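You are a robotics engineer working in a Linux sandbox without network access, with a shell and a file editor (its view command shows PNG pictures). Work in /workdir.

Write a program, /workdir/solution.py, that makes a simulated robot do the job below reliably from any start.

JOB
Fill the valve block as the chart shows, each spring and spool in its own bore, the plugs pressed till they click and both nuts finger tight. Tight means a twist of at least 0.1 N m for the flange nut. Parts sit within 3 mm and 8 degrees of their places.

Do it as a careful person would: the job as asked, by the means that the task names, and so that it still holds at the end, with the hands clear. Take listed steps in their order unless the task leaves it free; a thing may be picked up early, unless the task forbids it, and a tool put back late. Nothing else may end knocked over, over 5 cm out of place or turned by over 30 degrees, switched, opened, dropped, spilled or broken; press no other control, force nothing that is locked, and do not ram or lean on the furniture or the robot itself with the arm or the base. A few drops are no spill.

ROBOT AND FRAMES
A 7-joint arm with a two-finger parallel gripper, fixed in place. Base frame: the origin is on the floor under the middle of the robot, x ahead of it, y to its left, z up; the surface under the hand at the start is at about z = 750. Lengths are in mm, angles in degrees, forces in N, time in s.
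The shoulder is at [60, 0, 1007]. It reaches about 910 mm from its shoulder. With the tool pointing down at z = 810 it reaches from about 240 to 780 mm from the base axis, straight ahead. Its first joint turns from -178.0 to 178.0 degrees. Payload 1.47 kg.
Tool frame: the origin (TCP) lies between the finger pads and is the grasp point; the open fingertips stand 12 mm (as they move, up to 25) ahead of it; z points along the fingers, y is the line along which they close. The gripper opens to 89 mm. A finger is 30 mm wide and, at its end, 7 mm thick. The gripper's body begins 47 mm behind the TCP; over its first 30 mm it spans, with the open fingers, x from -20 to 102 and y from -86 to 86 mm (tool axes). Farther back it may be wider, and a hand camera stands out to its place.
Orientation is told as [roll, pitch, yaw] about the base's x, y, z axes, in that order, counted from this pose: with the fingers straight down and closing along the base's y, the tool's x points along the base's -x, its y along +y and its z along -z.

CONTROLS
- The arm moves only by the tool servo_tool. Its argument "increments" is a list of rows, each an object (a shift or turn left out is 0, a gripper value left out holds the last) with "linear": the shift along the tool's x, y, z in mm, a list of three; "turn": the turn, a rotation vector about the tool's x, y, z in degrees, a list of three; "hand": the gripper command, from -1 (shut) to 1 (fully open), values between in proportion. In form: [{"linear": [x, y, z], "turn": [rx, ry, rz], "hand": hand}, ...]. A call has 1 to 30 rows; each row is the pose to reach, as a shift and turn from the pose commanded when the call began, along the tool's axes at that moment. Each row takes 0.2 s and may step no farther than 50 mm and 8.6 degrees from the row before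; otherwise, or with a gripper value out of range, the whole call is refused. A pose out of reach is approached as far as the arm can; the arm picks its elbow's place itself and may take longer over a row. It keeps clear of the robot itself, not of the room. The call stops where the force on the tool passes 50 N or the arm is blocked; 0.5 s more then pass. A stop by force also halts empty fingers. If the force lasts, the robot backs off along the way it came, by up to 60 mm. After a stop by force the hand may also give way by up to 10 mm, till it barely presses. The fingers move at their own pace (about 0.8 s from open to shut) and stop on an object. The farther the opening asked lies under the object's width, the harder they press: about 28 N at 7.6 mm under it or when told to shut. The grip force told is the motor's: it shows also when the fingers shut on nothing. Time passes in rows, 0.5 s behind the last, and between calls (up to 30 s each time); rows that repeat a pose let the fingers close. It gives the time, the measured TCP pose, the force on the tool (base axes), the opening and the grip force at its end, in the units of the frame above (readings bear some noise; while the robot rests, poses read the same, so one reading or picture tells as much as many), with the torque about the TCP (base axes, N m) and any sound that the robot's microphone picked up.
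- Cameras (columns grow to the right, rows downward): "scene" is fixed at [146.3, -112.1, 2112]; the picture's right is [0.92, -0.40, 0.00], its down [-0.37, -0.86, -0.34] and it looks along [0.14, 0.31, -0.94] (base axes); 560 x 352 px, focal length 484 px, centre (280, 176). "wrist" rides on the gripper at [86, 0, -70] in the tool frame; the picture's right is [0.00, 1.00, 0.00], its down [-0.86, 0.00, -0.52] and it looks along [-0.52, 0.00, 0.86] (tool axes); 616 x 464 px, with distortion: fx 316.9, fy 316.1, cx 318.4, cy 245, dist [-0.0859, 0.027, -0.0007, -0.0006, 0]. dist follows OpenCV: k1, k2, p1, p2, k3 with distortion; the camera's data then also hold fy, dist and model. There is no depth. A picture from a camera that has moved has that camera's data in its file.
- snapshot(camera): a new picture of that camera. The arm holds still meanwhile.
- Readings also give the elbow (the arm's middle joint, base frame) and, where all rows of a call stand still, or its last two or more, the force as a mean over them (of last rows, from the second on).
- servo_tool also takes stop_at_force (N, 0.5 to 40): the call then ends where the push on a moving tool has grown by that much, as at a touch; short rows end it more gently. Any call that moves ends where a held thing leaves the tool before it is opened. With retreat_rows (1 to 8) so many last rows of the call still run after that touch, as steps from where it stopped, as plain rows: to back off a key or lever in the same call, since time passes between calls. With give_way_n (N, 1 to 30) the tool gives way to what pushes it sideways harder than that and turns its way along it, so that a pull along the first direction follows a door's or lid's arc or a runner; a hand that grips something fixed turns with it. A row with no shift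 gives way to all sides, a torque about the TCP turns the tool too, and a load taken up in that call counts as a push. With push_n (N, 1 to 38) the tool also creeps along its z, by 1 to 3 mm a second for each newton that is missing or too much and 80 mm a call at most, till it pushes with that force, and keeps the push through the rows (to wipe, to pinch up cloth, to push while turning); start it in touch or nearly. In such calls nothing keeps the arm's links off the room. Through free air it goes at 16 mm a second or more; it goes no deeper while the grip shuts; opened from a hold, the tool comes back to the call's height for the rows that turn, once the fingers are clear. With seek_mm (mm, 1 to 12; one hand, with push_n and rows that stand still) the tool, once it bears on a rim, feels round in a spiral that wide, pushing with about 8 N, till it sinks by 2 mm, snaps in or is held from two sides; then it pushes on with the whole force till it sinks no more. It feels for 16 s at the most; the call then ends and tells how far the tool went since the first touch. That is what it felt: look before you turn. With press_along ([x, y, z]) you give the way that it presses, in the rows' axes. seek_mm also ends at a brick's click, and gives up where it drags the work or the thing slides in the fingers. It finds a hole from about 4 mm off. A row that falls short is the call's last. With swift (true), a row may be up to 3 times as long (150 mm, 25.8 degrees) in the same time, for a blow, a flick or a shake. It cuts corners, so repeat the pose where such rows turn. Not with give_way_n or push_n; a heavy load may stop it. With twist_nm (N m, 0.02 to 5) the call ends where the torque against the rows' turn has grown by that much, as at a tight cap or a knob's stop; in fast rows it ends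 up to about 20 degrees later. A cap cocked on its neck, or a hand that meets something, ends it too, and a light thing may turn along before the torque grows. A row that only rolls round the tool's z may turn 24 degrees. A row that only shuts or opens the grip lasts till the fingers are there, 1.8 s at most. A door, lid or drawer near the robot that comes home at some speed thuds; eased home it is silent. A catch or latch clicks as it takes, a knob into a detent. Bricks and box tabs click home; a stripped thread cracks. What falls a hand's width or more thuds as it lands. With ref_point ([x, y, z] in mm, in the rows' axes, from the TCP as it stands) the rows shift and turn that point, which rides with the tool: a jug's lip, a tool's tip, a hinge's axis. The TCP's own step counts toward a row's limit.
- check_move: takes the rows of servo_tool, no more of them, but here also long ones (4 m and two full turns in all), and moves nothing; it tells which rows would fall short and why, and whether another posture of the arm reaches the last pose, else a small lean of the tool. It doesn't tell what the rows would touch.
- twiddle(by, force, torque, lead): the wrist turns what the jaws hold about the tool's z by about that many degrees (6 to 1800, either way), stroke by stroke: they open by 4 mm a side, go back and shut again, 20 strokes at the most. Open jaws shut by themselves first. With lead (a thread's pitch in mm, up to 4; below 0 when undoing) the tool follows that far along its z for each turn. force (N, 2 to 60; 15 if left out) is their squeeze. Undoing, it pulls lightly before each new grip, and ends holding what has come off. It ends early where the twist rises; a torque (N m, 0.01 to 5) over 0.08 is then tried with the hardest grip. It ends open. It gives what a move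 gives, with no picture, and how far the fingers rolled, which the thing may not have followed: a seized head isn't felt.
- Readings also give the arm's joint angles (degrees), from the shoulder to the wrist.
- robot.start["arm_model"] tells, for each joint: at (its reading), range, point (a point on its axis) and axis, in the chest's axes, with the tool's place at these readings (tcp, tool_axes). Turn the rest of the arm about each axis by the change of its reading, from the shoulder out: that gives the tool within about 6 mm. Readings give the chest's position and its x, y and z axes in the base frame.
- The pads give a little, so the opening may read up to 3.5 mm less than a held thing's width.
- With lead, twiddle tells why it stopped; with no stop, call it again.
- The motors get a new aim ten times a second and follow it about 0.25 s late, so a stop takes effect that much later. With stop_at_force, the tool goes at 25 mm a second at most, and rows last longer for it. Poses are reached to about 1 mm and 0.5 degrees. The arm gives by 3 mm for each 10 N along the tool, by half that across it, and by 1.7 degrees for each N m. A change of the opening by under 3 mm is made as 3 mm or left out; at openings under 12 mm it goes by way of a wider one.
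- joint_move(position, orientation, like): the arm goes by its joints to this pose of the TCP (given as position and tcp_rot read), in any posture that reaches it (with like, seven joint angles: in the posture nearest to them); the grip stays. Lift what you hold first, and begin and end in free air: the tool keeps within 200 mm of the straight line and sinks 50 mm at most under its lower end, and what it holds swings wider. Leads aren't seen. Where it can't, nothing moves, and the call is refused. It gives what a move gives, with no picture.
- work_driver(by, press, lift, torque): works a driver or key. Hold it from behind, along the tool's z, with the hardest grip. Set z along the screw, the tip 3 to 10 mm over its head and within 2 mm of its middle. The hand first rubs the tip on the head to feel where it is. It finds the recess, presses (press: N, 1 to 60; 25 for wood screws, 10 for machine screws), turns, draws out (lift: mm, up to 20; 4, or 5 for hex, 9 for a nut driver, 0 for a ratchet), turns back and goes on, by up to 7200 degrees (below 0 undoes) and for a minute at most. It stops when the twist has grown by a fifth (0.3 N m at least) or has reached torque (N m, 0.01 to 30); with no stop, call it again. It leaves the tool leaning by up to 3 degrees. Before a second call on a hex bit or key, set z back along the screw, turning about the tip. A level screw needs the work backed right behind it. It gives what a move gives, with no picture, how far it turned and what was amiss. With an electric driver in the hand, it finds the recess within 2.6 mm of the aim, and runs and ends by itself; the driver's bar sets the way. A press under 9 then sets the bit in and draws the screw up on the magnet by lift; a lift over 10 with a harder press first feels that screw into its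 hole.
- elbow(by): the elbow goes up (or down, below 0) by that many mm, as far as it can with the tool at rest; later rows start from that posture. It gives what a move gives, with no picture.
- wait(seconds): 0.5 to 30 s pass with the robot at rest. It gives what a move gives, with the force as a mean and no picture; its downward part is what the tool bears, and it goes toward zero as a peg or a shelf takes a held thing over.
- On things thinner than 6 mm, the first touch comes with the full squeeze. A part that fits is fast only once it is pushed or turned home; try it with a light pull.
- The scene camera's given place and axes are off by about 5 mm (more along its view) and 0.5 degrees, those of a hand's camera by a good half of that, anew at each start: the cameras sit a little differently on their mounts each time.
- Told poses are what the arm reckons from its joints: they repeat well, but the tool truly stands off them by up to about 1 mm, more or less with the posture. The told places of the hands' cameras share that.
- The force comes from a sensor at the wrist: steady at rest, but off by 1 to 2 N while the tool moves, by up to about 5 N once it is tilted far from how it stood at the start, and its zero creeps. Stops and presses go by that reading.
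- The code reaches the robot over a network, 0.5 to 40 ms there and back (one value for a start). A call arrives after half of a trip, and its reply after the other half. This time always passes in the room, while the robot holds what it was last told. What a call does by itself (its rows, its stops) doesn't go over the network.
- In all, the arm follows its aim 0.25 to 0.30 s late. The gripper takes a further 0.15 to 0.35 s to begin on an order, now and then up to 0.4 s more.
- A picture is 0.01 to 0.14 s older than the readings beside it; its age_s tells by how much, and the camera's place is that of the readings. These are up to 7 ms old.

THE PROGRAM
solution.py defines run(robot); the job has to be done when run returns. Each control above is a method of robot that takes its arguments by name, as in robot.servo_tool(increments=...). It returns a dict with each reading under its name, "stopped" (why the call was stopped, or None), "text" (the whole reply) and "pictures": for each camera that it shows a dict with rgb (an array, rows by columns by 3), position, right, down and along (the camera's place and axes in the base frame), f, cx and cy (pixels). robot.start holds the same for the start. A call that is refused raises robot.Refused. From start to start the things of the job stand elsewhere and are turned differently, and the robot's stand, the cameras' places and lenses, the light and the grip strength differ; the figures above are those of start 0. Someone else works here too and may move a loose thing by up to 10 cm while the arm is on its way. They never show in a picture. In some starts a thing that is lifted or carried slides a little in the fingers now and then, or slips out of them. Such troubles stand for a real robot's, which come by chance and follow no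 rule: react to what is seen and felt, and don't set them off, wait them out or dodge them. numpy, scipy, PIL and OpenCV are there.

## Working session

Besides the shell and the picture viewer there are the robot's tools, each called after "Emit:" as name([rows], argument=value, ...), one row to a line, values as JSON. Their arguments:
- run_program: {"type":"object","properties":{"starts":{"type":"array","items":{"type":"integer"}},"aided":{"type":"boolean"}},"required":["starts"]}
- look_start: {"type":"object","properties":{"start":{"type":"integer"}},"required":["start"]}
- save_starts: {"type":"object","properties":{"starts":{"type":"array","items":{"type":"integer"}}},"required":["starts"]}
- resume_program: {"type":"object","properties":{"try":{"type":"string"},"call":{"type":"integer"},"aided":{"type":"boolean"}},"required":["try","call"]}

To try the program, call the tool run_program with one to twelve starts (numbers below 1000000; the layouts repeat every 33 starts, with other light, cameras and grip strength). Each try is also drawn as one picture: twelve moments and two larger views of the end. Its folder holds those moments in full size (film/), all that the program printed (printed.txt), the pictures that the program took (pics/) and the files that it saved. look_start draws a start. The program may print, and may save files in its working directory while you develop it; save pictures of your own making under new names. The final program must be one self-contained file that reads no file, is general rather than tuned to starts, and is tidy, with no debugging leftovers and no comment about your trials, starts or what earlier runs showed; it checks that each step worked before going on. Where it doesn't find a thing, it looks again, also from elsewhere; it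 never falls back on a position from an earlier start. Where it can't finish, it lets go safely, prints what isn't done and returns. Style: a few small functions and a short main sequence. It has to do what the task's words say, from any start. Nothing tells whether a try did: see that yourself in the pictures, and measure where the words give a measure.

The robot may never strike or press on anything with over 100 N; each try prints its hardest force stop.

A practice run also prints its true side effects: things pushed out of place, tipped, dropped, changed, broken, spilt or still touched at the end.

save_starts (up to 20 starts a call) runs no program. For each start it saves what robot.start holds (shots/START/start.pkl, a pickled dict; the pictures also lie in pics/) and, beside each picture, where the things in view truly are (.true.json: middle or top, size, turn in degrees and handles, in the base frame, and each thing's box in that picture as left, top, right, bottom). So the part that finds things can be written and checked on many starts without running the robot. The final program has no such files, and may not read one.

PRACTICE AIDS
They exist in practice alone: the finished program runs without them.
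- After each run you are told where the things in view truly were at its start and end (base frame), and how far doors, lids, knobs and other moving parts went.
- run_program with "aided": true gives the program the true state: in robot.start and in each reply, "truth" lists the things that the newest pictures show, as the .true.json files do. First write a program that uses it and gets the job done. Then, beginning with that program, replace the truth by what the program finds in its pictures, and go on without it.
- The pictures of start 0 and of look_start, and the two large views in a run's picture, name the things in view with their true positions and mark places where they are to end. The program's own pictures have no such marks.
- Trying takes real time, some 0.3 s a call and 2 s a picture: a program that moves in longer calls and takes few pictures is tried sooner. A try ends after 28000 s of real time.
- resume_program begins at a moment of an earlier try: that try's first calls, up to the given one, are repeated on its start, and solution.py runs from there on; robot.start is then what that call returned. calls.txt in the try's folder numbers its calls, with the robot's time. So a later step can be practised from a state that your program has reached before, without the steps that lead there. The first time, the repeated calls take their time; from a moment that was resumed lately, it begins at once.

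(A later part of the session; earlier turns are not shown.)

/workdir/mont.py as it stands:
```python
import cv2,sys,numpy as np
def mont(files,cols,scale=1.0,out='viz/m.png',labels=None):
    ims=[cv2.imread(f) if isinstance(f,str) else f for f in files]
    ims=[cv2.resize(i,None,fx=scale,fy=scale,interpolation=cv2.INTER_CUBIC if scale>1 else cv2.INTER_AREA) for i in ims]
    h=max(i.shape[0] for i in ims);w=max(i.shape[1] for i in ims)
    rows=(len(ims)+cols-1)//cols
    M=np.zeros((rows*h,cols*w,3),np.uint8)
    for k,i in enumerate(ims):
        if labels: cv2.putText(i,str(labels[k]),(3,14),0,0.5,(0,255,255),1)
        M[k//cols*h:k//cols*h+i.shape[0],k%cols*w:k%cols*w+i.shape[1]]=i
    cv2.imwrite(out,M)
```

View /workdir/viz/m1.png

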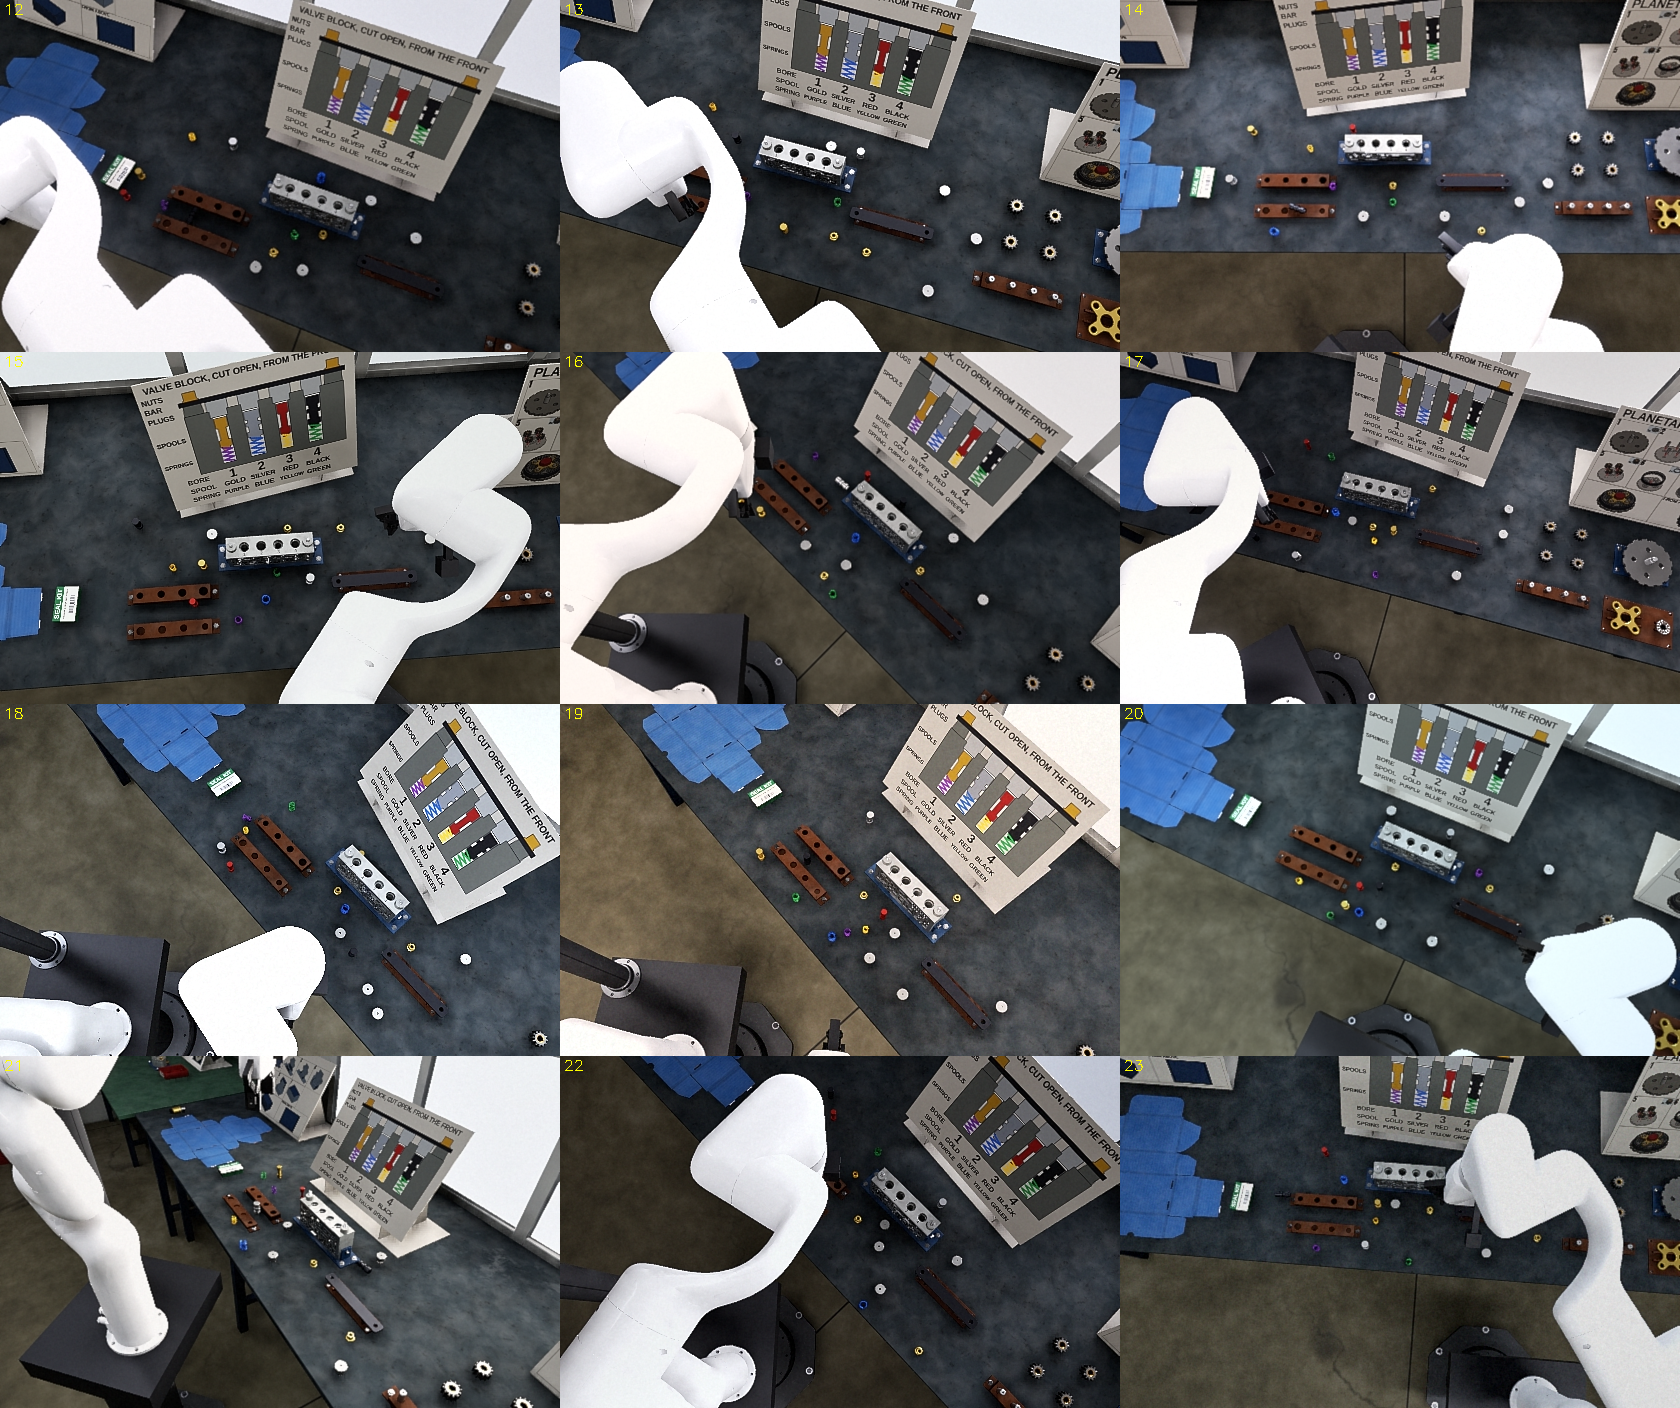

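View /workdir/viz/m2.png

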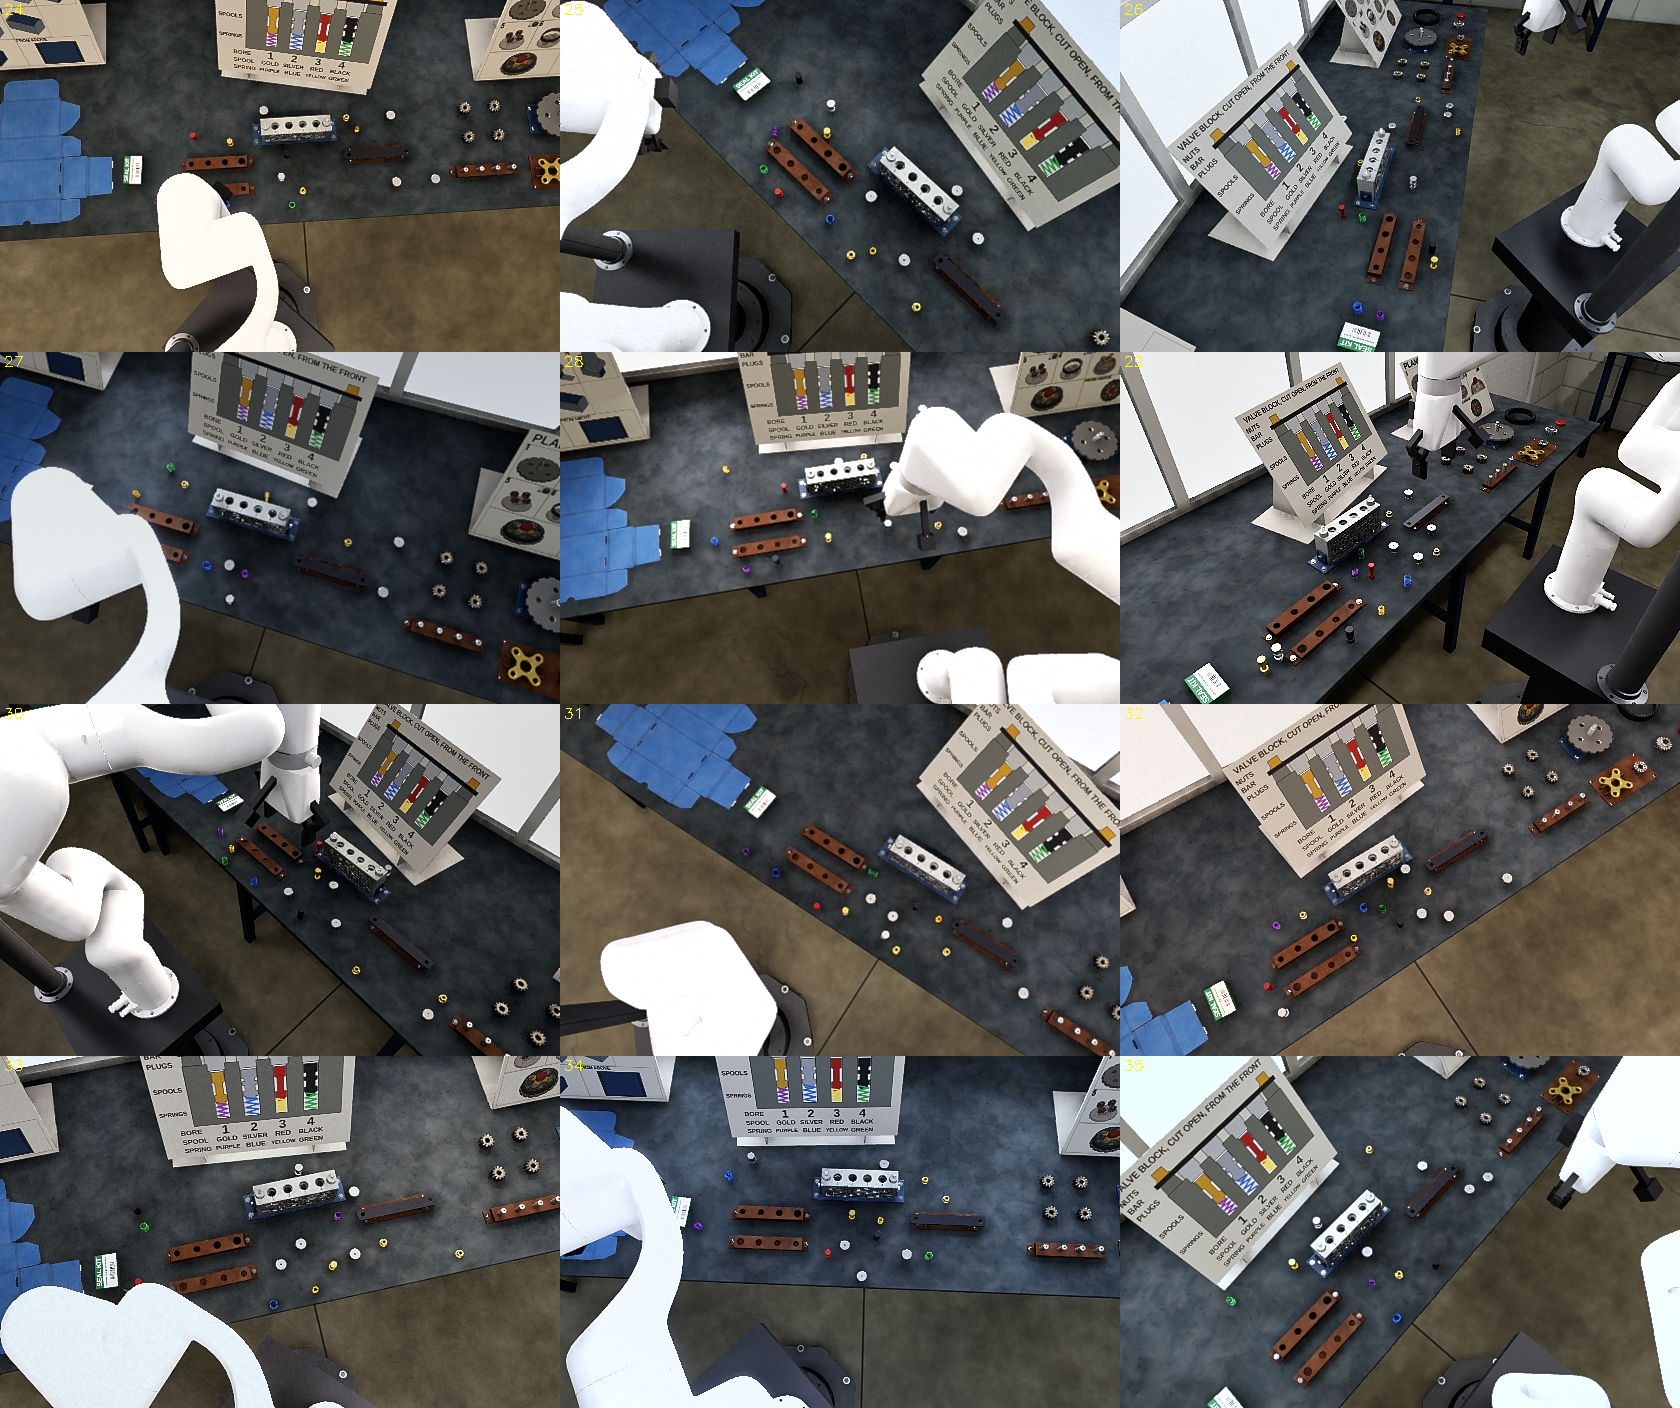

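```bash
cd /workdir; cat > tr.py <<'E'
import json,pickle,numpy as np
def truth(i):
    T={}
    for c in ('scene','wrist'):
        for t in json.load(open(f'/workdir/shots/{i}/pics/000_{c}.true.json'))['things']:
            T[(t['name'],tuple(t['centre']))]=t
    return list(T.values())
E
python3 - <<'E'
from tr import *
names=set()
for i in range(33):
    T=truth(i)
    bar=[t for t in T if t['name']=='retaining bar'][0]
    a=np.radians(bar['yaw']);R=np.array([[np.cos(a),np.sin(a)],[-np.sin(a),np.cos(a)]])
    for t in T:
        names.add((t['name'],tuple(t['size'])))
        r=np.hypot(t['centre'][0]-60,t['centre'][1])
        if t['tilt']>0 or (r>715 and 'block' not in t['name']) or t['foot_top_z'][0] not in (750,762): 
            print(i,t['name'],t['centre'],t['size'],t['yaw'],t['tilt'],t['foot_top_z'],'r',round(r),'rel',(R@(np.array(t['centre'][:2])-bar['centre'][:2])).round())
for n in sorted(names): print(n)
print(truth(3))
E
```

```text
2 yellow spring [608.0, -145.0, 766.0] [12.0, 12.0, 20.0] -61.0 0 [756.0, 776.0] r 567 rel [-120.   73.]
2 flange nut [740.0, -251.0, 755.0] [17.0, 17.0, 11.0] 129.0 0 [750.0, 761.0] r 725 rel [-14. 205.]
3 black spool [495.0, 366.0, 758.0] [16.0, 16.0, 41.0] 136.0 90 [748.0, 767.0] r 568 rel [-274.   23.]
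3 bore plug [744.0, 221.0, 760.0] [24.0, 24.0, 20.0] 123.0 0 [750.0, 770.0] r 719 rel [ 5. 97.]
3 bore plug [818.0, 180.0, 760.0] [24.0, 24.0, 20.0] -23.0 0 [750.0, 770.0] r 779 rel [ 86. 120.]
4 gold spool [206.0, 462.0, 775.0] [14.0, 14.0, 43.0] 109.0 0 [754.0, 797.0] r 485 rel [-346.  -63.]
4 yellow spring [130.0, 759.0, 760.0] [12.0, 12.0, 20.0] -129.0 0 [750.0, 770.0] r 762 rel [-610.   93.]
4 green spring [324.0, 573.0, 768.0] [15.0, 15.0, 24.0] 166.0 0 [756.0, 780.0] r 631 rel [-341.   99.]
4 bore plug [668.0, 476.0, 760.0] [24.0, 24.0, 20.0] -113.0 0 [750.0, 770.0] r 772 rel [-29. 274.]
4 valve chart [517.0, 695.0, 908.0] [420.0, 193.0, 315.0] -41.0 0 [750.0, 1065.0] r 832 rel [-291.  322.]
5 bore plug [730.0, 358.0, 760.0] [24.0, 24.0, 20.0] -142.0 0 [750.0, 770.0] r 760 rel [-102.  134.]
5 bore plug [752.0, 243.0, 760.0] [24.0, 24.0, 20.0] -149.0 0 [750.0, 770.0] r 733 rel [-5. 69.]
5 bore plug [719.0, 296.0, 760.0] [24.0, 24.0, 20.0] 54.0 0 [750.0, 770.0] r 722 rel [-66.  83.]
5 flange nut [834.0, 199.0, 755.0] [17.0, 17.0, 11.0] 31.0 0 [750.0, 761.0] r 799 rel [84. 95.]
6 blue spring [566.0, 259.0, 758.0] [17.0, 17.0, 26.0] -91.0 90 [748.0, 768.0] r 568 rel [-224.   31.]
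9 bore plug [706.0, 336.0, 760.0] [24.0, 24.0, 20.0] -115.0 0 [750.0, 770.0] r 728 rel [-153.  152.]
10 silver spool [530.0, 542.0, 769.0] [18.0, 18.0, 39.0] 16.0 0 [750.0, 789.0] r 717 rel [-424.  173.]
10 flange nut [847.0, 23.0, 755.0] [17.0, 17.0, 11.0] -4.0 0 [750.0, 761.0] r 787 rel [168.  30.]
11 gold spool [506.0, 457.0, 777.0] [14.0, 14.0, 43.0] 137.0 0 [756.0, 799.0] r 639 rel [-330.   46.]
11 blue spring [476.0, 582.0, 763.0] [17.0, 17.0, 26.0] -134.0 0 [750.0, 776.0] r 715 rel [-440.  113.]
11 yellow spring [699.0, 444.0, 760.0] [12.0, 12.0, 20.0] -122.0 0 [750.0, 770.0] r 778 rel [-185.  173.]
11 bore plug [640.0, 476.0, 760.0] [24.0, 24.0, 20.0] 170.0 0 [750.0, 770.0] r 750 rel [-249.  154.]
11 bore plug [729.0, 404.0, 760.0] [24.0, 24.0, 20.0] -19.0 0 [750.0, 770.0] r 782 rel [-135.  166.]
12 purple spring [448.0, 425.0, 757.0] [14.0, 14.0, 22.0] 121.0 90 [747.0, 766.0] r 575 rel [-540.  -37.]
12 yellow spring [630.0, 443.0, 760.0] [12.0, 12.0, 20.0] -8.0 0 [750.0, 770.0] r 722 rel [-558.  145.]
12 black spool [447.0, 355.0, 758.0] [16.0, 16.0, 41.0] -90.0 90 [748.0, 767.0] r 525 rel [-470.  -38.]
13 yellow spring [126.0, 790.0, 760.0] [12.0, 12.0, 20.0] -120.0 0 [750.0, 770.0] r 793 rel [-484.  163.]
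14 purple spring [413.0, 464.0, 765.0] [14.0, 14.0, 22.0] 86.0 0 [754.0, 776.0] r 583 rel [-351.  -15.]
14 gold spool [366.0, 712.0, 771.0] [14.0, 14.0, 43.0] -79.0 0 [750.0, 793.0] r 775 rel [-560.  127.]
14 red spool [549.0, 535.0, 772.0] [13.0, 13.0, 45.0] -24.0 0 [750.0, 795.0] r 725 rel [-305.  132.]
14 black spool [314.0, 483.0, 768.0] [16.0, 16.0, 41.0] -156.0 90 [758.0, 777.0] r 546 rel [-435.  -71.]
14 bore plug [797.0, 94.0, 760.0] [24.0, 24.0, 20.0] -95.0 0 [750.0, 770.0] r 743 rel [182.  -5.]
15 black spool [600.0, 555.0, 770.0] [16.0, 16.0, 41.0] 31.0 0 [750.0, 791.0] r 774 rel [-520.  165.]
15 pinion pin [370.0, -194.0, 772.0] [12.0, 12.0, 36.0] -90.0 0 [754.0, 790.0] r 366 rel [229. -65.]
16 silver spool [394.0, 546.0, 759.0] [18.0, 18.0, 39.0] -133.0 90 [748.0, 769.0] r 640 rel [-373.   80.]
16 bore plug [664.0, 396.0, 760.0] [24.0, 24.0, 20.0] -28.0 0 [750.0, 770.0] r 722 rel [-76. 165.]
17 red spool [435.0, 648.0, 772.0] [13.0, 13.0, 45.0] -43.0 0 [750.0, 795.0] r 749 rel [-465.  181.]
17 green spring [479.0, 586.0, 762.0] [15.0, 15.0, 24.0] -75.0 0 [750.0, 774.0] r 720 rel [-390.  168.]
17 bore plug [831.0, 188.0, 760.0] [24.0, 24.0, 20.0] 63.0 0 [750.0, 770.0] r 794 rel [140. 136.]
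17 bore plug [775.0, 135.0, 760.0] [24.0, 24.0, 20.0] 45.0 0 [750.0, 770.0] r 728 rel [138.  59.]
18 purple spring [330.0, 536.0, 757.0] [14.0, 14.0, 22.0] -108.0 90 [747.0, 766.0] r 600 rel [-560.  -23.]
18 bore plug [858.0, 213.0, 760.0] [24.0, 24.0, 20.0] -179.0 0 [750.0, 770.0] r 826 rel [ 42. 122.]
18 flange nut [740.0, 235.0, 755.0] [17.0, 17.0, 11.0] -148.0 0 [750.0, 761.0] r 719 rel [-57.  54.]
19 flange nut [648.0, 414.0, 755.0] [17.0, 17.0, 11.0] -144.0 0 [750.0, 761.0] r 719 rel [-149.  166.]
20 pinion pin [470.0, -294.0, 772.0] [12.0, 12.0, 36.0] -90.0 0 [754.0, 790.0] r 505 rel [229. -65.]
20 pinion pin [470.0, -338.0, 772.0] [12.0, 12.0, 36.0] -90.0 0 [754.0, 790.0] r 531 rel [273. -65.]
21 black spool [507.0, 316.0, 758.0] [16.0, 16.0, 41.0] 50.0 90 [748.0, 767.0] r 547 rel [-80.  97.]
21 valve chart [504.0, 594.0, 908.0] [420.0, 193.0, 315.0] -45.0 0 [750.0, 1065.0] r 742 rel [-279.  291.]
22 purple spring [131.0, 544.0, 757.0] [14.0, 14.0, 22.0] -166.0 90 [747.0, 766.0] r 549 rel [-557.  -58.]
22 black spool [274.0, 705.0, 770.0] [16.0, 16.0, 41.0] -15.0 0 [750.0, 791.0] r 737 rel [-570.  157.]
23 blue spring [599.0, 537.0, 763.0] [17.0, 17.0, 26.0] 59.0 0 [750.0, 776.0] r 761 rel [-402.   64.]
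23 red spool [670.0, 595.0, 772.0] [13.0, 13.0, 45.0] 79.0 0 [750.0, 795.0] r 852 rel [-460.  135.]
23 black spool [546.0, 701.0, 758.0] [16.0, 16.0, 41.0] -180.0 90 [747.0, 769.0] r 853 rel [-566.   11.]
23 valve chart [817.0, 336.0, 908.0] [420.0, 193.0, 315.0] -94.0 0 [750.0, 1065.0] r 828 rel [-201.  282.]
25 purple spring [250.0, 442.0, 757.0] [14.0, 14.0, 22.0] -14.0 90 [747.0, 766.0] r 481 rel [-551.  -46.]
26 bore plug [750.0, 336.0, 760.0] [24.0, 24.0, 20.0] 83.0 0 [750.0, 770.0] r 767 rel [-22. 233.]
27 gold spool [664.0, 42.0, 757.0] [14.0, 14.0, 43.0] 103.0 90 [747.0, 768.0] r 605 rel [-207.  129.]
28 yellow spring [705.0, 476.0, 760.0] [12.0, 12.0, 20.0] -118.0 0 [750.0, 770.0] r 802 rel [-541.  170.]
28 bore plug [804.0, -121.0, 760.0] [24.0, 24.0, 20.0] 55.0 0 [750.0, 770.0] r 754 rel [ 56. 269.]
29 valve chart [777.0, 94.0, 908.0] [420.0, 193.0, 315.0] -78.0 0 [750.0, 1065.0] r 723 rel [-109.  292.]
30 red spool [644.0, 26.0, 778.0] [13.0, 13.0, 45.0] -100.0 0 [756.0, 801.0] r 585 rel [-341.   59.]
31 green spring [512.0, 385.0, 758.0] [15.0, 15.0, 24.0] 52.0 90 [748.0, 767.0] r 594 rel [-325.   -1.]
31 bore plug [807.0, 192.0, 760.0] [24.0, 24.0, 20.0] 103.0 0 [750.0, 770.0] r 771 rel [21. 71.]
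31 bore plug [799.0, 22.0, 760.0] [24.0, 24.0, 20.0] -42.0 0 [750.0, 770.0] r 739 rel [135. -54.]
('black spool', (16.0, 16.0, 41.0))
('blue spring', (17.0, 17.0, 26.0))
('bore plug', (24.0, 24.0, 20.0))
('flange nut', (17.0, 17.0, 11.0))
('gold spool', (14.0, 14.0, 43.0))
('green spring', (15.0, 15.0, 24.0))
('pinion pin', (12.0, 12.0, 36.0))
('planet pinion', (33.0, 33.0, 20.0))
('purple spring', (14.0, 14.0, 22.0))
('red spool', (13.0, 13.0, 45.0))
('retaining bar', (188.0, 26.0, 5.0))
('seal kit', (75.0, 48.0, 18.0))
('silver spool', (18.0, 18.0, 39.0))
('valve chart', (420.0, 193.0, 315.0))
('yellow spring', (12.0, 12.0, 20.0))
[{'name': 'purple spring', 'centre': [338.0, 298.0, 761.0], 'size': [14.0, 14.0, 22.0], 'yaw': -93.0, 'tilt': 0, 'foot_top_z': [750.0, 772.0], 'box': [245, 194, 259, 211]}, {'name': 'gold spool', 'centre': [413.0, 482.0, 771.0], 'size': [14.0, 14.0, 43.0], 'yaw': 67.0, 'tilt': 0, 'foot_top_z': [750.0, 793.0], 'box': [392, 248, 409, 274]}, {'name': 'blue spring', 'centre': [401.0, 525.0, 763.0], 'size': [17.0, 17.0, 26.0], 'yaw': 10.0, 'tilt': 0, 'foot_top_z': [750.0, 776.0], 'box': [423, 239, 442, 259]}, {'name': 'silver spool', 'centre': [568.0, 250.0, 769.0], 'size': [18.0, 18.0, 39.0], 'yaw': 83.0, 'tilt': 0, 'foot_top_z': [750.0, 789.0], 'box': [228, 329, 245, 355]}, {'name': 'yellow spring', 'centre': [472.0, 227.0, 760.0], 'size': [12.0, 12.0, 20.0], 'yaw': 166.0, 'tilt': 0, 'foot_top_z': [750.0, 770.0], 'box': [206, 282, 218, 296]}, {'name': 'red spool', 'centre': [389.0, 301.0, 772.0], 'size': [13.0, 13.0, 45.0], 'yaw': -67.0, 'tilt': 0, 'foot_top_z': [750.0, 795.0], 'box': [248, 232, 265, 258]}, {'name': 'green spring', 'centre': [334.0, 576.0, 762.0], 'size': [15.0, 15.0, 24.0], 'yaw': -169.0, 'tilt': 0, 'foot_top_z': [750.0, 774.0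], 'box': [473, 191, 494, 210]}, {'name': 'black spool', 'centre': [495.0, 366.0, 758.0], 'size': [16.0, 16.0, 41.0], 'yaw': 136.0, 'tilt': 90, 'foot_top_z': [748.0, 767.0], 'box': [296, 289, 323, 311]}, {'name': 'retaining bar', 'centre': [672.0, 156.0, 764.0], 'size': [188.0, 26.0, 5.0], 'yaw': -45.0, 'tilt': 0, 'foot_top_z': [762.0, 767.0], 'box': [191, 349, 229, 388]}, {'name': 'bore plug', 'centre': [407.0, 360.0, 760.0], 'size': [24.0, 24.0, 20.0], 'yaw': -114.0, 'tilt': 0, 'foot_top_z': [750.0, 770.0], 'box': [296, 240, 315, 262]}, {'name': 'bore plug', 'centre': [493.0, 120.0, 760.0], 'size': [24.0, 24.0, 20.0], 'yaw': 139.0, 'tilt': 0, 'foot_top_z': [750.0, 770.0], 'box': [134, 290, 154, 310]}, {'name': 'bore plug', 'centre': [744.0, 221.0, 760.0], 'size': [24.0, 24.0, 20.0], 'yaw': 123.0, 'tilt': 0, 'foot_top_z': [750.0, 770.0], 'box': [228, 393, 243, 408]}, {'name': 'bore plug', 'centre': [818.0, 180.0, 760.0], 'size': [24.0, 24.0, 20.0], 'yaw': -23.0, 'tilt': 0, 'foot_top_z': [750.0, 770.0], 'box': [214, 413, 227, 428]}, {'name': 'flange nut', 'centre': [688.0, -37.0, 755.0], 'size': [17.0, 17.0, 11.0], 'yaw': -26.0, 'tilt': 0, 'foot_top_z': [750.0, 761.0], 'box': [90, 371, 102, 380]}, {'name': 'flange nut', 'centre': [512.0, 262.0, 755.0], 'size': [17.0, 17.0, 11.0], 'yaw': -72.0, 'tilt': 0, 'foot_top_z': [750.0, 761.0], 'box': [236, 301, 248, 314]}, {'name': 'seal kit', 'centre': [191.0, 629.0, 759.0], 'size': [75.0, 48.0, 18.0], 'yaw': 41.0, 'tilt': 0, 'foot_top_z': [750.0, 768.0], 'box': [525, 14, 609, 118]}]
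```

```bash
cd /workdir; cat > base.py <<'E'
import numpy as np, cv2, pickle, time
from scipy.spatial.transform import Rotation as Rot
R0=np.diag([-1.,1.,-1.])
def rot_of(rpy): return Rot.from_euler('xyz',rpy,degrees=True).as_matrix()@R0
def rpy_of(R): return Rot.from_matrix(R@R0).as_euler('xyz',degrees=True)
class Arm:
    def __init__(s,robot):
        s.r=robot; s.last=robot.start; s.n=0
    @property
    def p(s): return np.array(s.last['position'],float)
    @property
    def R(s): return rot_of(s.last['tcp_rot'])
    def go(s,p,R=None,hand=None,step=40,hold=0,**kw):
        R=s.R if R is None else R
        p=np.array(p,float)
        while True:
            d=s.R.T@(p-s.p); w=Rot.from_matrix(s.R.T@R).as_rotvec(degrees=True)
            n=int(max(1,np.ceil(np.linalg.norm(d)/step),np.ceil(np.linalg.norm(w)/8)))
            rows=[{'linear':list(d*k/n),'turn':list(w*k/n)} for k in range(1,min(n,30)+1)]
            rows+=[dict(rows[-1]) for _ in range(min(hold,30-len(rows)))]
            if hand is not None:
                for r in rows: r['hand']=hand
            s.last=s.r.servo_tool(increments=rows,**kw)
            if n<=30 or s.last['stopped']: return s.last
    def snap(s,name,cam='wrist'):
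        r=s.r.snapshot(camera=cam)
        pic=r['pictures'][cam]
        pickle.dump({'pic':dict(pic),'r':{k:v for k,v in r.items() if k!='pictures'},'last':{k:v for k,v in s.last.items() if k!='pictures'}},open(name+'.pkl','wb'))
        return pic
def look_pose(target,yaw,dist,tilt):
    """tool pose whose camera looks at target from dist, tilt deg off vertical"""
    R=rot_of([0,31.2-tilt,yaw])
    cam=np.array(target)-dist*(R@np.array([-0.518,0,0.855]))
    return cam-R@np.array([86,0,-70.]),R
E
cat > exp1.py <<'E'
def run(robot):
    a=Arm(robot)
    print([m for m in dir(robot) if not m.startswith('_')])
    B=np.array([462,328,830.])
    p,R=look_pose(B,45,260,0)
    t=time.time();r=a.go(p,R);print(time.time()-t,r['text'],r.keys(),list(r['pictures'].keys()),p,rpy_of(R))
    r=robot.snapshot(camera='wrist');print(r['text'],r.keys())
    a.snap('top260')
    p,R=look_pose(B,45,170,0);r=a.go(p,R);print(r['text'],p);a.snap('top170')
    p,R=look_pose(B,45,200,31.2);r=a.go(p,R);print(r['text'],p);a.snap('obl200')
    p,R=look_pose(B+[0,0,-20],45,220,60);r=a.go(p,R);print(r['text'],p);a.snap('obl60')
    p,R=look_pose([640,510,900],45,330,70);r=a.go(p,R);print(r['text'],p);a.snap('chart')
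    a.go([380,250,1000],rot_of([0,0,45]))
    for nm,t in (('bar',[566,120,765]),('plug',[400,160,765]),('nut',[481,103,755])):
        p,R=look_pose(t,45,190,31.2);a.go(p+[0,0,60],R);r=a.go(p,R);print(r['position'],p);a.snap(nm)
    p,R=look_pose([400,160,765],20,200,60);r=a.go(p,R);print(r['position'],p);a.snap('plugside')
    a.go(a.p+[0,0,150],rot_of([0,0,45]))
    for h in (0.5,0,-0.5,-0.7,-1):
        r=a.go(a.p,a.R,hand=h,hold=3);print(h,r['finger_gap'],r['grasp_force'],r['time'],r['position']);a.snap('h%d'%(h*10))
    print(r.get('truth'))
E
cat base.py exp1.py > solution.py
```

```text
(no output)
```

Emit:
run_program(starts=[0], aided=true)

```text
start 0: the program ran to its end; ended at 31 s after 34 calls; force stops 0; side effects: none; picture: runs/004_start0/film.png
truly, at the start (base frame, mm): purple spring middle [476.0, 225.0, 761.0], turned -93.0 degrees; gold spool middle [366.0, 174.0, 771.0], turned 30.0 degrees; blue spring middle [224.0, 239.0, 763.0], turned -150.0 degrees; silver spool middle [520.0, 359.0, 769.0], turned -3.0 degrees; yellow spring middle [302.0, 179.0, 760.0], turned -73.0 degrees; red spool middle [105.0, 511.0, 772.0], turned -154.0 degrees; green spring middle [213.0, 585.0, 762.0], turned 117.0 degrees; black spool middle [235.0, 622.0, 770.0], turned -132.0 degrees; retaining bar middle [566.0, 120.0, 764.0], turned -45.0 degrees; bore plug middle [418.0, 145.0, 760.0], turned 114.0 degrees; bore plug middle [372.0, 261.0, 760.0], turned -113.0 degrees; bore plug middle [545.0, 222.0, 760.0], turned 75.0 degrees; bore plug middle [308.0, 273.0, 760.0], turned -157.0 degrees; flange nut middle [481.0, 103.0, 755.0], turned 161.0 degrees; flange nut middle [552.0, -56.0, 755.0], turned -79.0 degrees
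truly, at the end (base frame, mm): purple spring middle [476.0, 225.0, 761.0], turned -93.0 degrees; gold spool middle [366.0, 174.0, 771.0], turned 30.0 degrees; blue spring middle [224.0, 239.0, 763.0], turned -150.0 degrees; silver spool middle [520.0, 359.0, 769.0], turned -3.0 degrees; yellow spring middle [302.0, 179.0, 760.0], turned -73.0 degrees; red spool middle [105.0, 511.0, 772.0], turned -154.0 degrees; green spring middle [213.0, 585.0, 762.0], turned 117.0 degrees; black spool middle [235.0, 622.0, 770.0], turned -132.0 degrees; retaining bar middle [566.0, 120.0, 764.0], turned -45.0 degrees; bore plug middle [418.0, 145.0, 760.0], turned 114.0 degrees; bore plug middle [372.0, 261.0, 760.0], turned -113.0 degrees; bore plug middle [545.0, 222.0, 760.0], turned 75.0 degrees; bore plug middle [308.0, 273.0, 760.0], turned -157.0 degrees; flange nut middle [481.0, 103.0, 755.0], turned 161.0 degrees; flange nut middle [552.0, -56.0, 755.0], turned -79.0 degrees; pinion pin middle [682.0, -88.0, 772.0], turned -45.0 degrees
845.6] [339.78438536 138.08330863 845.02811002]
0.5 66.8 0.2 23.4 [361.3, 131.2, 995.2]
0 43.9 0.1 25.4 [361.3, 131.2, 995.2]
-0.5 22.0 0.1 27.5 [361.3, 131.2, 995.2]
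-0.7 12.7 0.1 29.1 [361.3, 131.2, 995.2]
-1 0.0 22.3 30.9 [361.3, 131.2, 995.2]
[{'name': 'purple spring', 'centre': [476.0, 225.0, 761.0], 'size': [14.0, 14.0, 22.0], 'yaw': -93.0, 'tilt': 0, 'foot_top_z': [750.0, 772.0]}, {'name': 'gold spool', 'centre': [366.0, 174.0, 771.0], 'size': [14.0, 14.0, 43.0], 'yaw': 30.0, 'tilt': 0, 'foot_top_z': [750.0, 793.0]}, {'name': 'blue spring', 'centre': [224.0, 239.0, 763.0], 'size': [17.0, 17.0, 26.0], 'yaw': -150.0, 'tilt': 0, 'foot_top_z': [750.0, 776.0]}, {'name': 'silver spool', 'centre': [520.0, 359.0, 769.0], 'size': [18.0, 18.0, 39.0], 'yaw': -3.0, 'tilt': 0, 'foot_top_z': [750.0, 789.0]}, {'name': 'yellow spring', 'centre': [302.0, 179.0, 760.0], 'size': [12.0, 12.0, 20.0], 'yaw': -73.0, 'tilt': 0, 'foot_top_z': [750.0, 770.0]}, {'name': 'red spool', 'centre': [105.0, 511.0, 772.0], 'size': [13.0, 13.0, 45.0], 'yaw': -154.0, 'tilt': 0, 'foot_top_z': [750.0, 795.0]}, {'name': 'green spring', 'centre': [213.0, 585.0, 762.0], 'size': [15.0, 15.0, 24.0], 'yaw': 117.0, 'tilt': 0, 'foot_top_z': [750.0, 774.0]}, {'name': 'black spool', 'centre': [235.0, 622.0, 770.0], 'size': [16.0, 16.0, 41.0], 'yaw': -132.0, 'tilt': 0, 'foot_top_z': [750.0, 791.0]}, {'name': 'retaining bar', 'centre': [566.0, 120.0, 764.0], 'size': [188.0, 26.0, 5.0], 'yaw': -45.0, 'tilt': 0, 'foot_top_z': [762.0, 767.0]}, {'name': 'bore plug', 'centre': [418.0, 145.0, 760.0], 'size': [24.0, 24.0, 20.0], 'yaw': 114.0, 'tilt': 0, 'foot_top_z': [750.0, 770.0]}, {'name': 'bore plug', 'centre': [372.0, 261.0, 760.0], 'size': [24.0, 24.0, 20.0], 'yaw': -113.0, 'tilt': 0, 'foot_top_z': [750.0, 770.0]}, {'name': 'bore plug', 'centre': [545.0, 222.0, 760.0], 'size': [24.0, 24.0, 20.0], 'yaw': 75.0, 'tilt': 0, 'foot_top_z': [750.0, 770.0]}, {'name': 'bore plug', 'centre':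 [308.0, 273.0, 760.0], 'size': [24.0, 24.0, 20.0], 'yaw': -157.0, 'tilt': 0, 'foot_top_z': [750.0, 770.0]}, {'name': 'flange nut', 'centre': [481.0, 103.0, 755.0], 'size': [17.0, 17.0, 11.0], 'yaw': 161.0, 'tilt': 0, 'foot_top_z': [750.0, 761.0]}, {'name': 'flange nut', 'centre': [552.0, -56.0, 755.0], 'size': [17.0, 17.0, 11.0], 'yaw': -79.0, 'tilt': 0, 'foot_top_z': [750.0, 761.0]}, {'name': 'pinion pin', 'centre': [682.0, -88.0, 772.0], 'size': [12.0, 12.0, 36.0], 'yaw': -45.0, 'tilt': 0, 'foot_top_z': [754.0, 790.0]}]
```

```bash
cd /workdir; ls runs/004_start0 runs/004_start0/pics; head -c 3500 runs/004_start0/printed.txt; head -8 runs/004_start0/calls.txt
```

```text
runs/004_start0:
bar.pkl
calls.txt
chart.pkl
film
film.png
h-10.pkl
h-5.pkl
h-7.pkl
h0.pkl
h5.pkl
nut.pkl
obl200.pkl
obl60.pkl
pics
plug.pkl
plugside.pkl
printed.txt
solution.py
top170.pkl
top260.pkl

runs/004_start0/pics:
000_scene.json
000_scene.png
000_wrist.json
000_wrist.png
002_wrist.json
002_wrist.png
003_wrist.json
003_wrist.png
005_wrist.json
005_wrist.png
008_wrist.json
008_wrist.png
010_wrist.json
010_wrist.png
012_wrist.json
012_wrist.png
017_wrist.json
017_wrist.png
021_wrist.json
021_wrist.png
024_wrist.json
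024_wrist.png
026_wrist.json
026_wrist.png
030_wrist.json
030_wrist.png
032_wrist.json
032_wrist.png
035_wrist.json
035_wrist.png
037_wrist.json
037_wrist.png
039_wrist.json
039_wrist.png
['Refused', 'start']
1.4544696807861328 time: 2.5
position: [480.1, 350.5, 989.3]
tcp_rot: [-0.2, 30.1, 43.2]
wrist_force: [-0.1, 0.1, -0.2]
wrist_torque: [0.02, 0.02, 0.04]
finger_gap: 88.8
grasp_force: 0.2
joint angles: [34.0, 59.6, 30.6, 23.7, -24.8, 129.4, -176.5]
elbow: [273.8, 176.0, 1116.0]
out of reach, approached as far as the arm can: row 7 (row 7: joint 7 at its end (1 is at the shoulder); short by 10.0 mm and 2.0 degrees)
joints allow a turn about the tool's z of: [360.0, 0.0]
chest position: [0.0, -0.1, 1007.1]
chest axes: [[1.0, -0.0001, 0.0], [0.0001, 1.0, 0.0], [0.0, 0.0, 1.0]] dict_keys(['stopped', 'text', 'time', 'position', 'tcp_rot', 'wrist_force', 'wrist_torque', 'finger_gap', 'grasp_force', 'joint angles', 'elbow', 'out of reach, approached as far as the arm can', "joints allow a turn about the tool's z of", 'chest position', 'chest axes', 'truth', 'pictures']) [] [488.34423989 354.34423989 985.48953164] [ 0.  31.2 45. ]
taken dict_keys(['stopped', 'text', 'taken', 'truth', 'pictures'])
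time: 3.8
position: [488.3, 354.5, 895.6]
tcp_rot: [-0.3, 31.3, 44.9]
wrist_force: [0.8, 0.1, 0.5]
wrist_torque: [0.06, 0.07, 0.0]
finger_gap: 88.8
grasp_force: 0.0
joint angles: [23.3, 60.4, 44.2, 45.7, -33.0, 115.2, -170.8]
elbow: [297.2, 141.9, 1119.0]
joints allow a turn about the tool's z of: [360.0, -10.0]
chest position: [0.0, -0.1, 1007.1]
chest axes: [[1.0, 0.0, 0.0], [0.0, 1.0, 0.0], [0.0, 0.0, 1.0]] [488.35477821 354.35477821 895.51883264]
time: 5.4
position: [449.2, 315.5, 930.5]
tcp_rot: [-0.2, -0.2, 44.8]
wrist_force: [0.3, -0.2, -0.1]
wrist_torque: [0.03, 0.04, 0.0]
finger_gap: 88.8
grasp_force: 0.1
joint angles: [-25.4, 20.8, 71.0, 113.0, -22.6, 61.7, -169.4]
elbow: [189.1, -7.0, 1274.8]
joints allow a turn about the tool's z of: [360.0, -30.0]
chest position: [0.0, -0.1, 1007.1]
chest axes: [[1.0, 0.0, 0.0], [0.0, 1.0, 0.0], [0.0, 0.0, 1.0]] [449.55492065 315.55492065 931.        ]
time: 6.8
position: [404.2, 271.0, 900.5]
tcp_rot: [0.0, -29.0, 45.4]
wrist_force: [-0.2, -0.4, -0.3]
wrist_torque: [0.02, -0.05, -0.02]
finger_gap: 88.8
grasp_force: 0.2
joint angles: [-86.4, 24.7, 116.5, 152.0, -51.4, 16.7, -151.7]
elbow: [112.9, -97.9, 1282.9]
joints allow a turn about the tool's z of: [360.0, -40.0]
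chest position: [0.0, -0.1, 1007.1]
chest axes: [[1.0, 0.0, 0.0], [0.0, 1.0, 0.0], [0.0, 0.0, 1.0]] [404.44388128 270.44388128 900.02198619]
time: 8.6
position: [500.5, 368.8, 1011.6]
tcp_rot: [0.1, -38.4, 44.5]
wrist_force: [-0.1, 0.1, -0.2]
wrist_torque: [-0.05, -0.04, -0.04]
finger_gap: 88.8
grasp_force: 0.0
joint angles: [-55.1, 18.7, 95.6, 126.8, -38.4, 19.8, -157.8]
elbow: [154.0, -43.1, 1285.9]
joints allow a turn about the tool's z of: [360.0, -30.0]
chest position: [0.0, -0.1, 1007.1]
chest axes: [[1.0, 0.0, 0.0], [0.0, 1.0, 0.0], [0.0, 0.0, 1.0]] [ 499.19314408  369.19314408 1012.11282152]
[556.6, 111.7, 857.3] [557.21773378 111.21773378 857.45      ]
[391.1, 151.0, 857.4] [391.21773378 151.21773378 857.45      ]
[471.3, 94.1, 847.2] [472.21773378  94.21773378 847.45      ]
[361.1, 131.1, 845.6] [339.78438536 138.08330863 845.02811002]
0.5 66.8 0.2 23.4 [361.3, 131.2, 995.2]
0 43.9 0.1 25.4 [361.3, 131.2, 995.2]
-0.5 22.0 0.1 27.5 [361.3, 131.2, 995.2]
-0.7 12.7 0.1 29.1 [361.3, 131.2, 995.2]
-1 0.0 22.3 30.9 [361.3, 131.2, 995.2]
[{'name': 'purple spring', 'centre': [476.0, 225.0, 761.0], 'size': [14.0, 14.0, 22.0], 'yaw': -93.0, 'tilt': 0, 'foot_top_z': [750.0, 772.0]}, {'name': 'gold spool', 'centre': [366.0, 1 2.5 s servo_tool
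2 2.5 s snapshot
3 2.6 s snapshot
4 3.8 s servo_tool
5 3.8 s snapshot
6 5.4 s servo_tool
7 5.4 s snapshot
8 6.8 s servo_tool
```

```bash
cd /workdir; cat >> mont.py <<'E'
import pickle
def ld(f): return pickle.load(open(f,'rb'))
def bgr(f): return np.ascontiguousarray(ld(f)['pic']['rgb'][:,:,::-1])
E
python3 -c "
from mont import *
d='runs/004_start0/'
mont([bgr(d+n+'.pkl') for n in ['top260','top170','obl200','obl60']],2,1.4,'viz/m.png')
mont([bgr(d+n+'.pkl') for n in ['chart','bar','plug','plugside']],2,1.4,'viz/m2.png')
"
```

```text
(no output)
```

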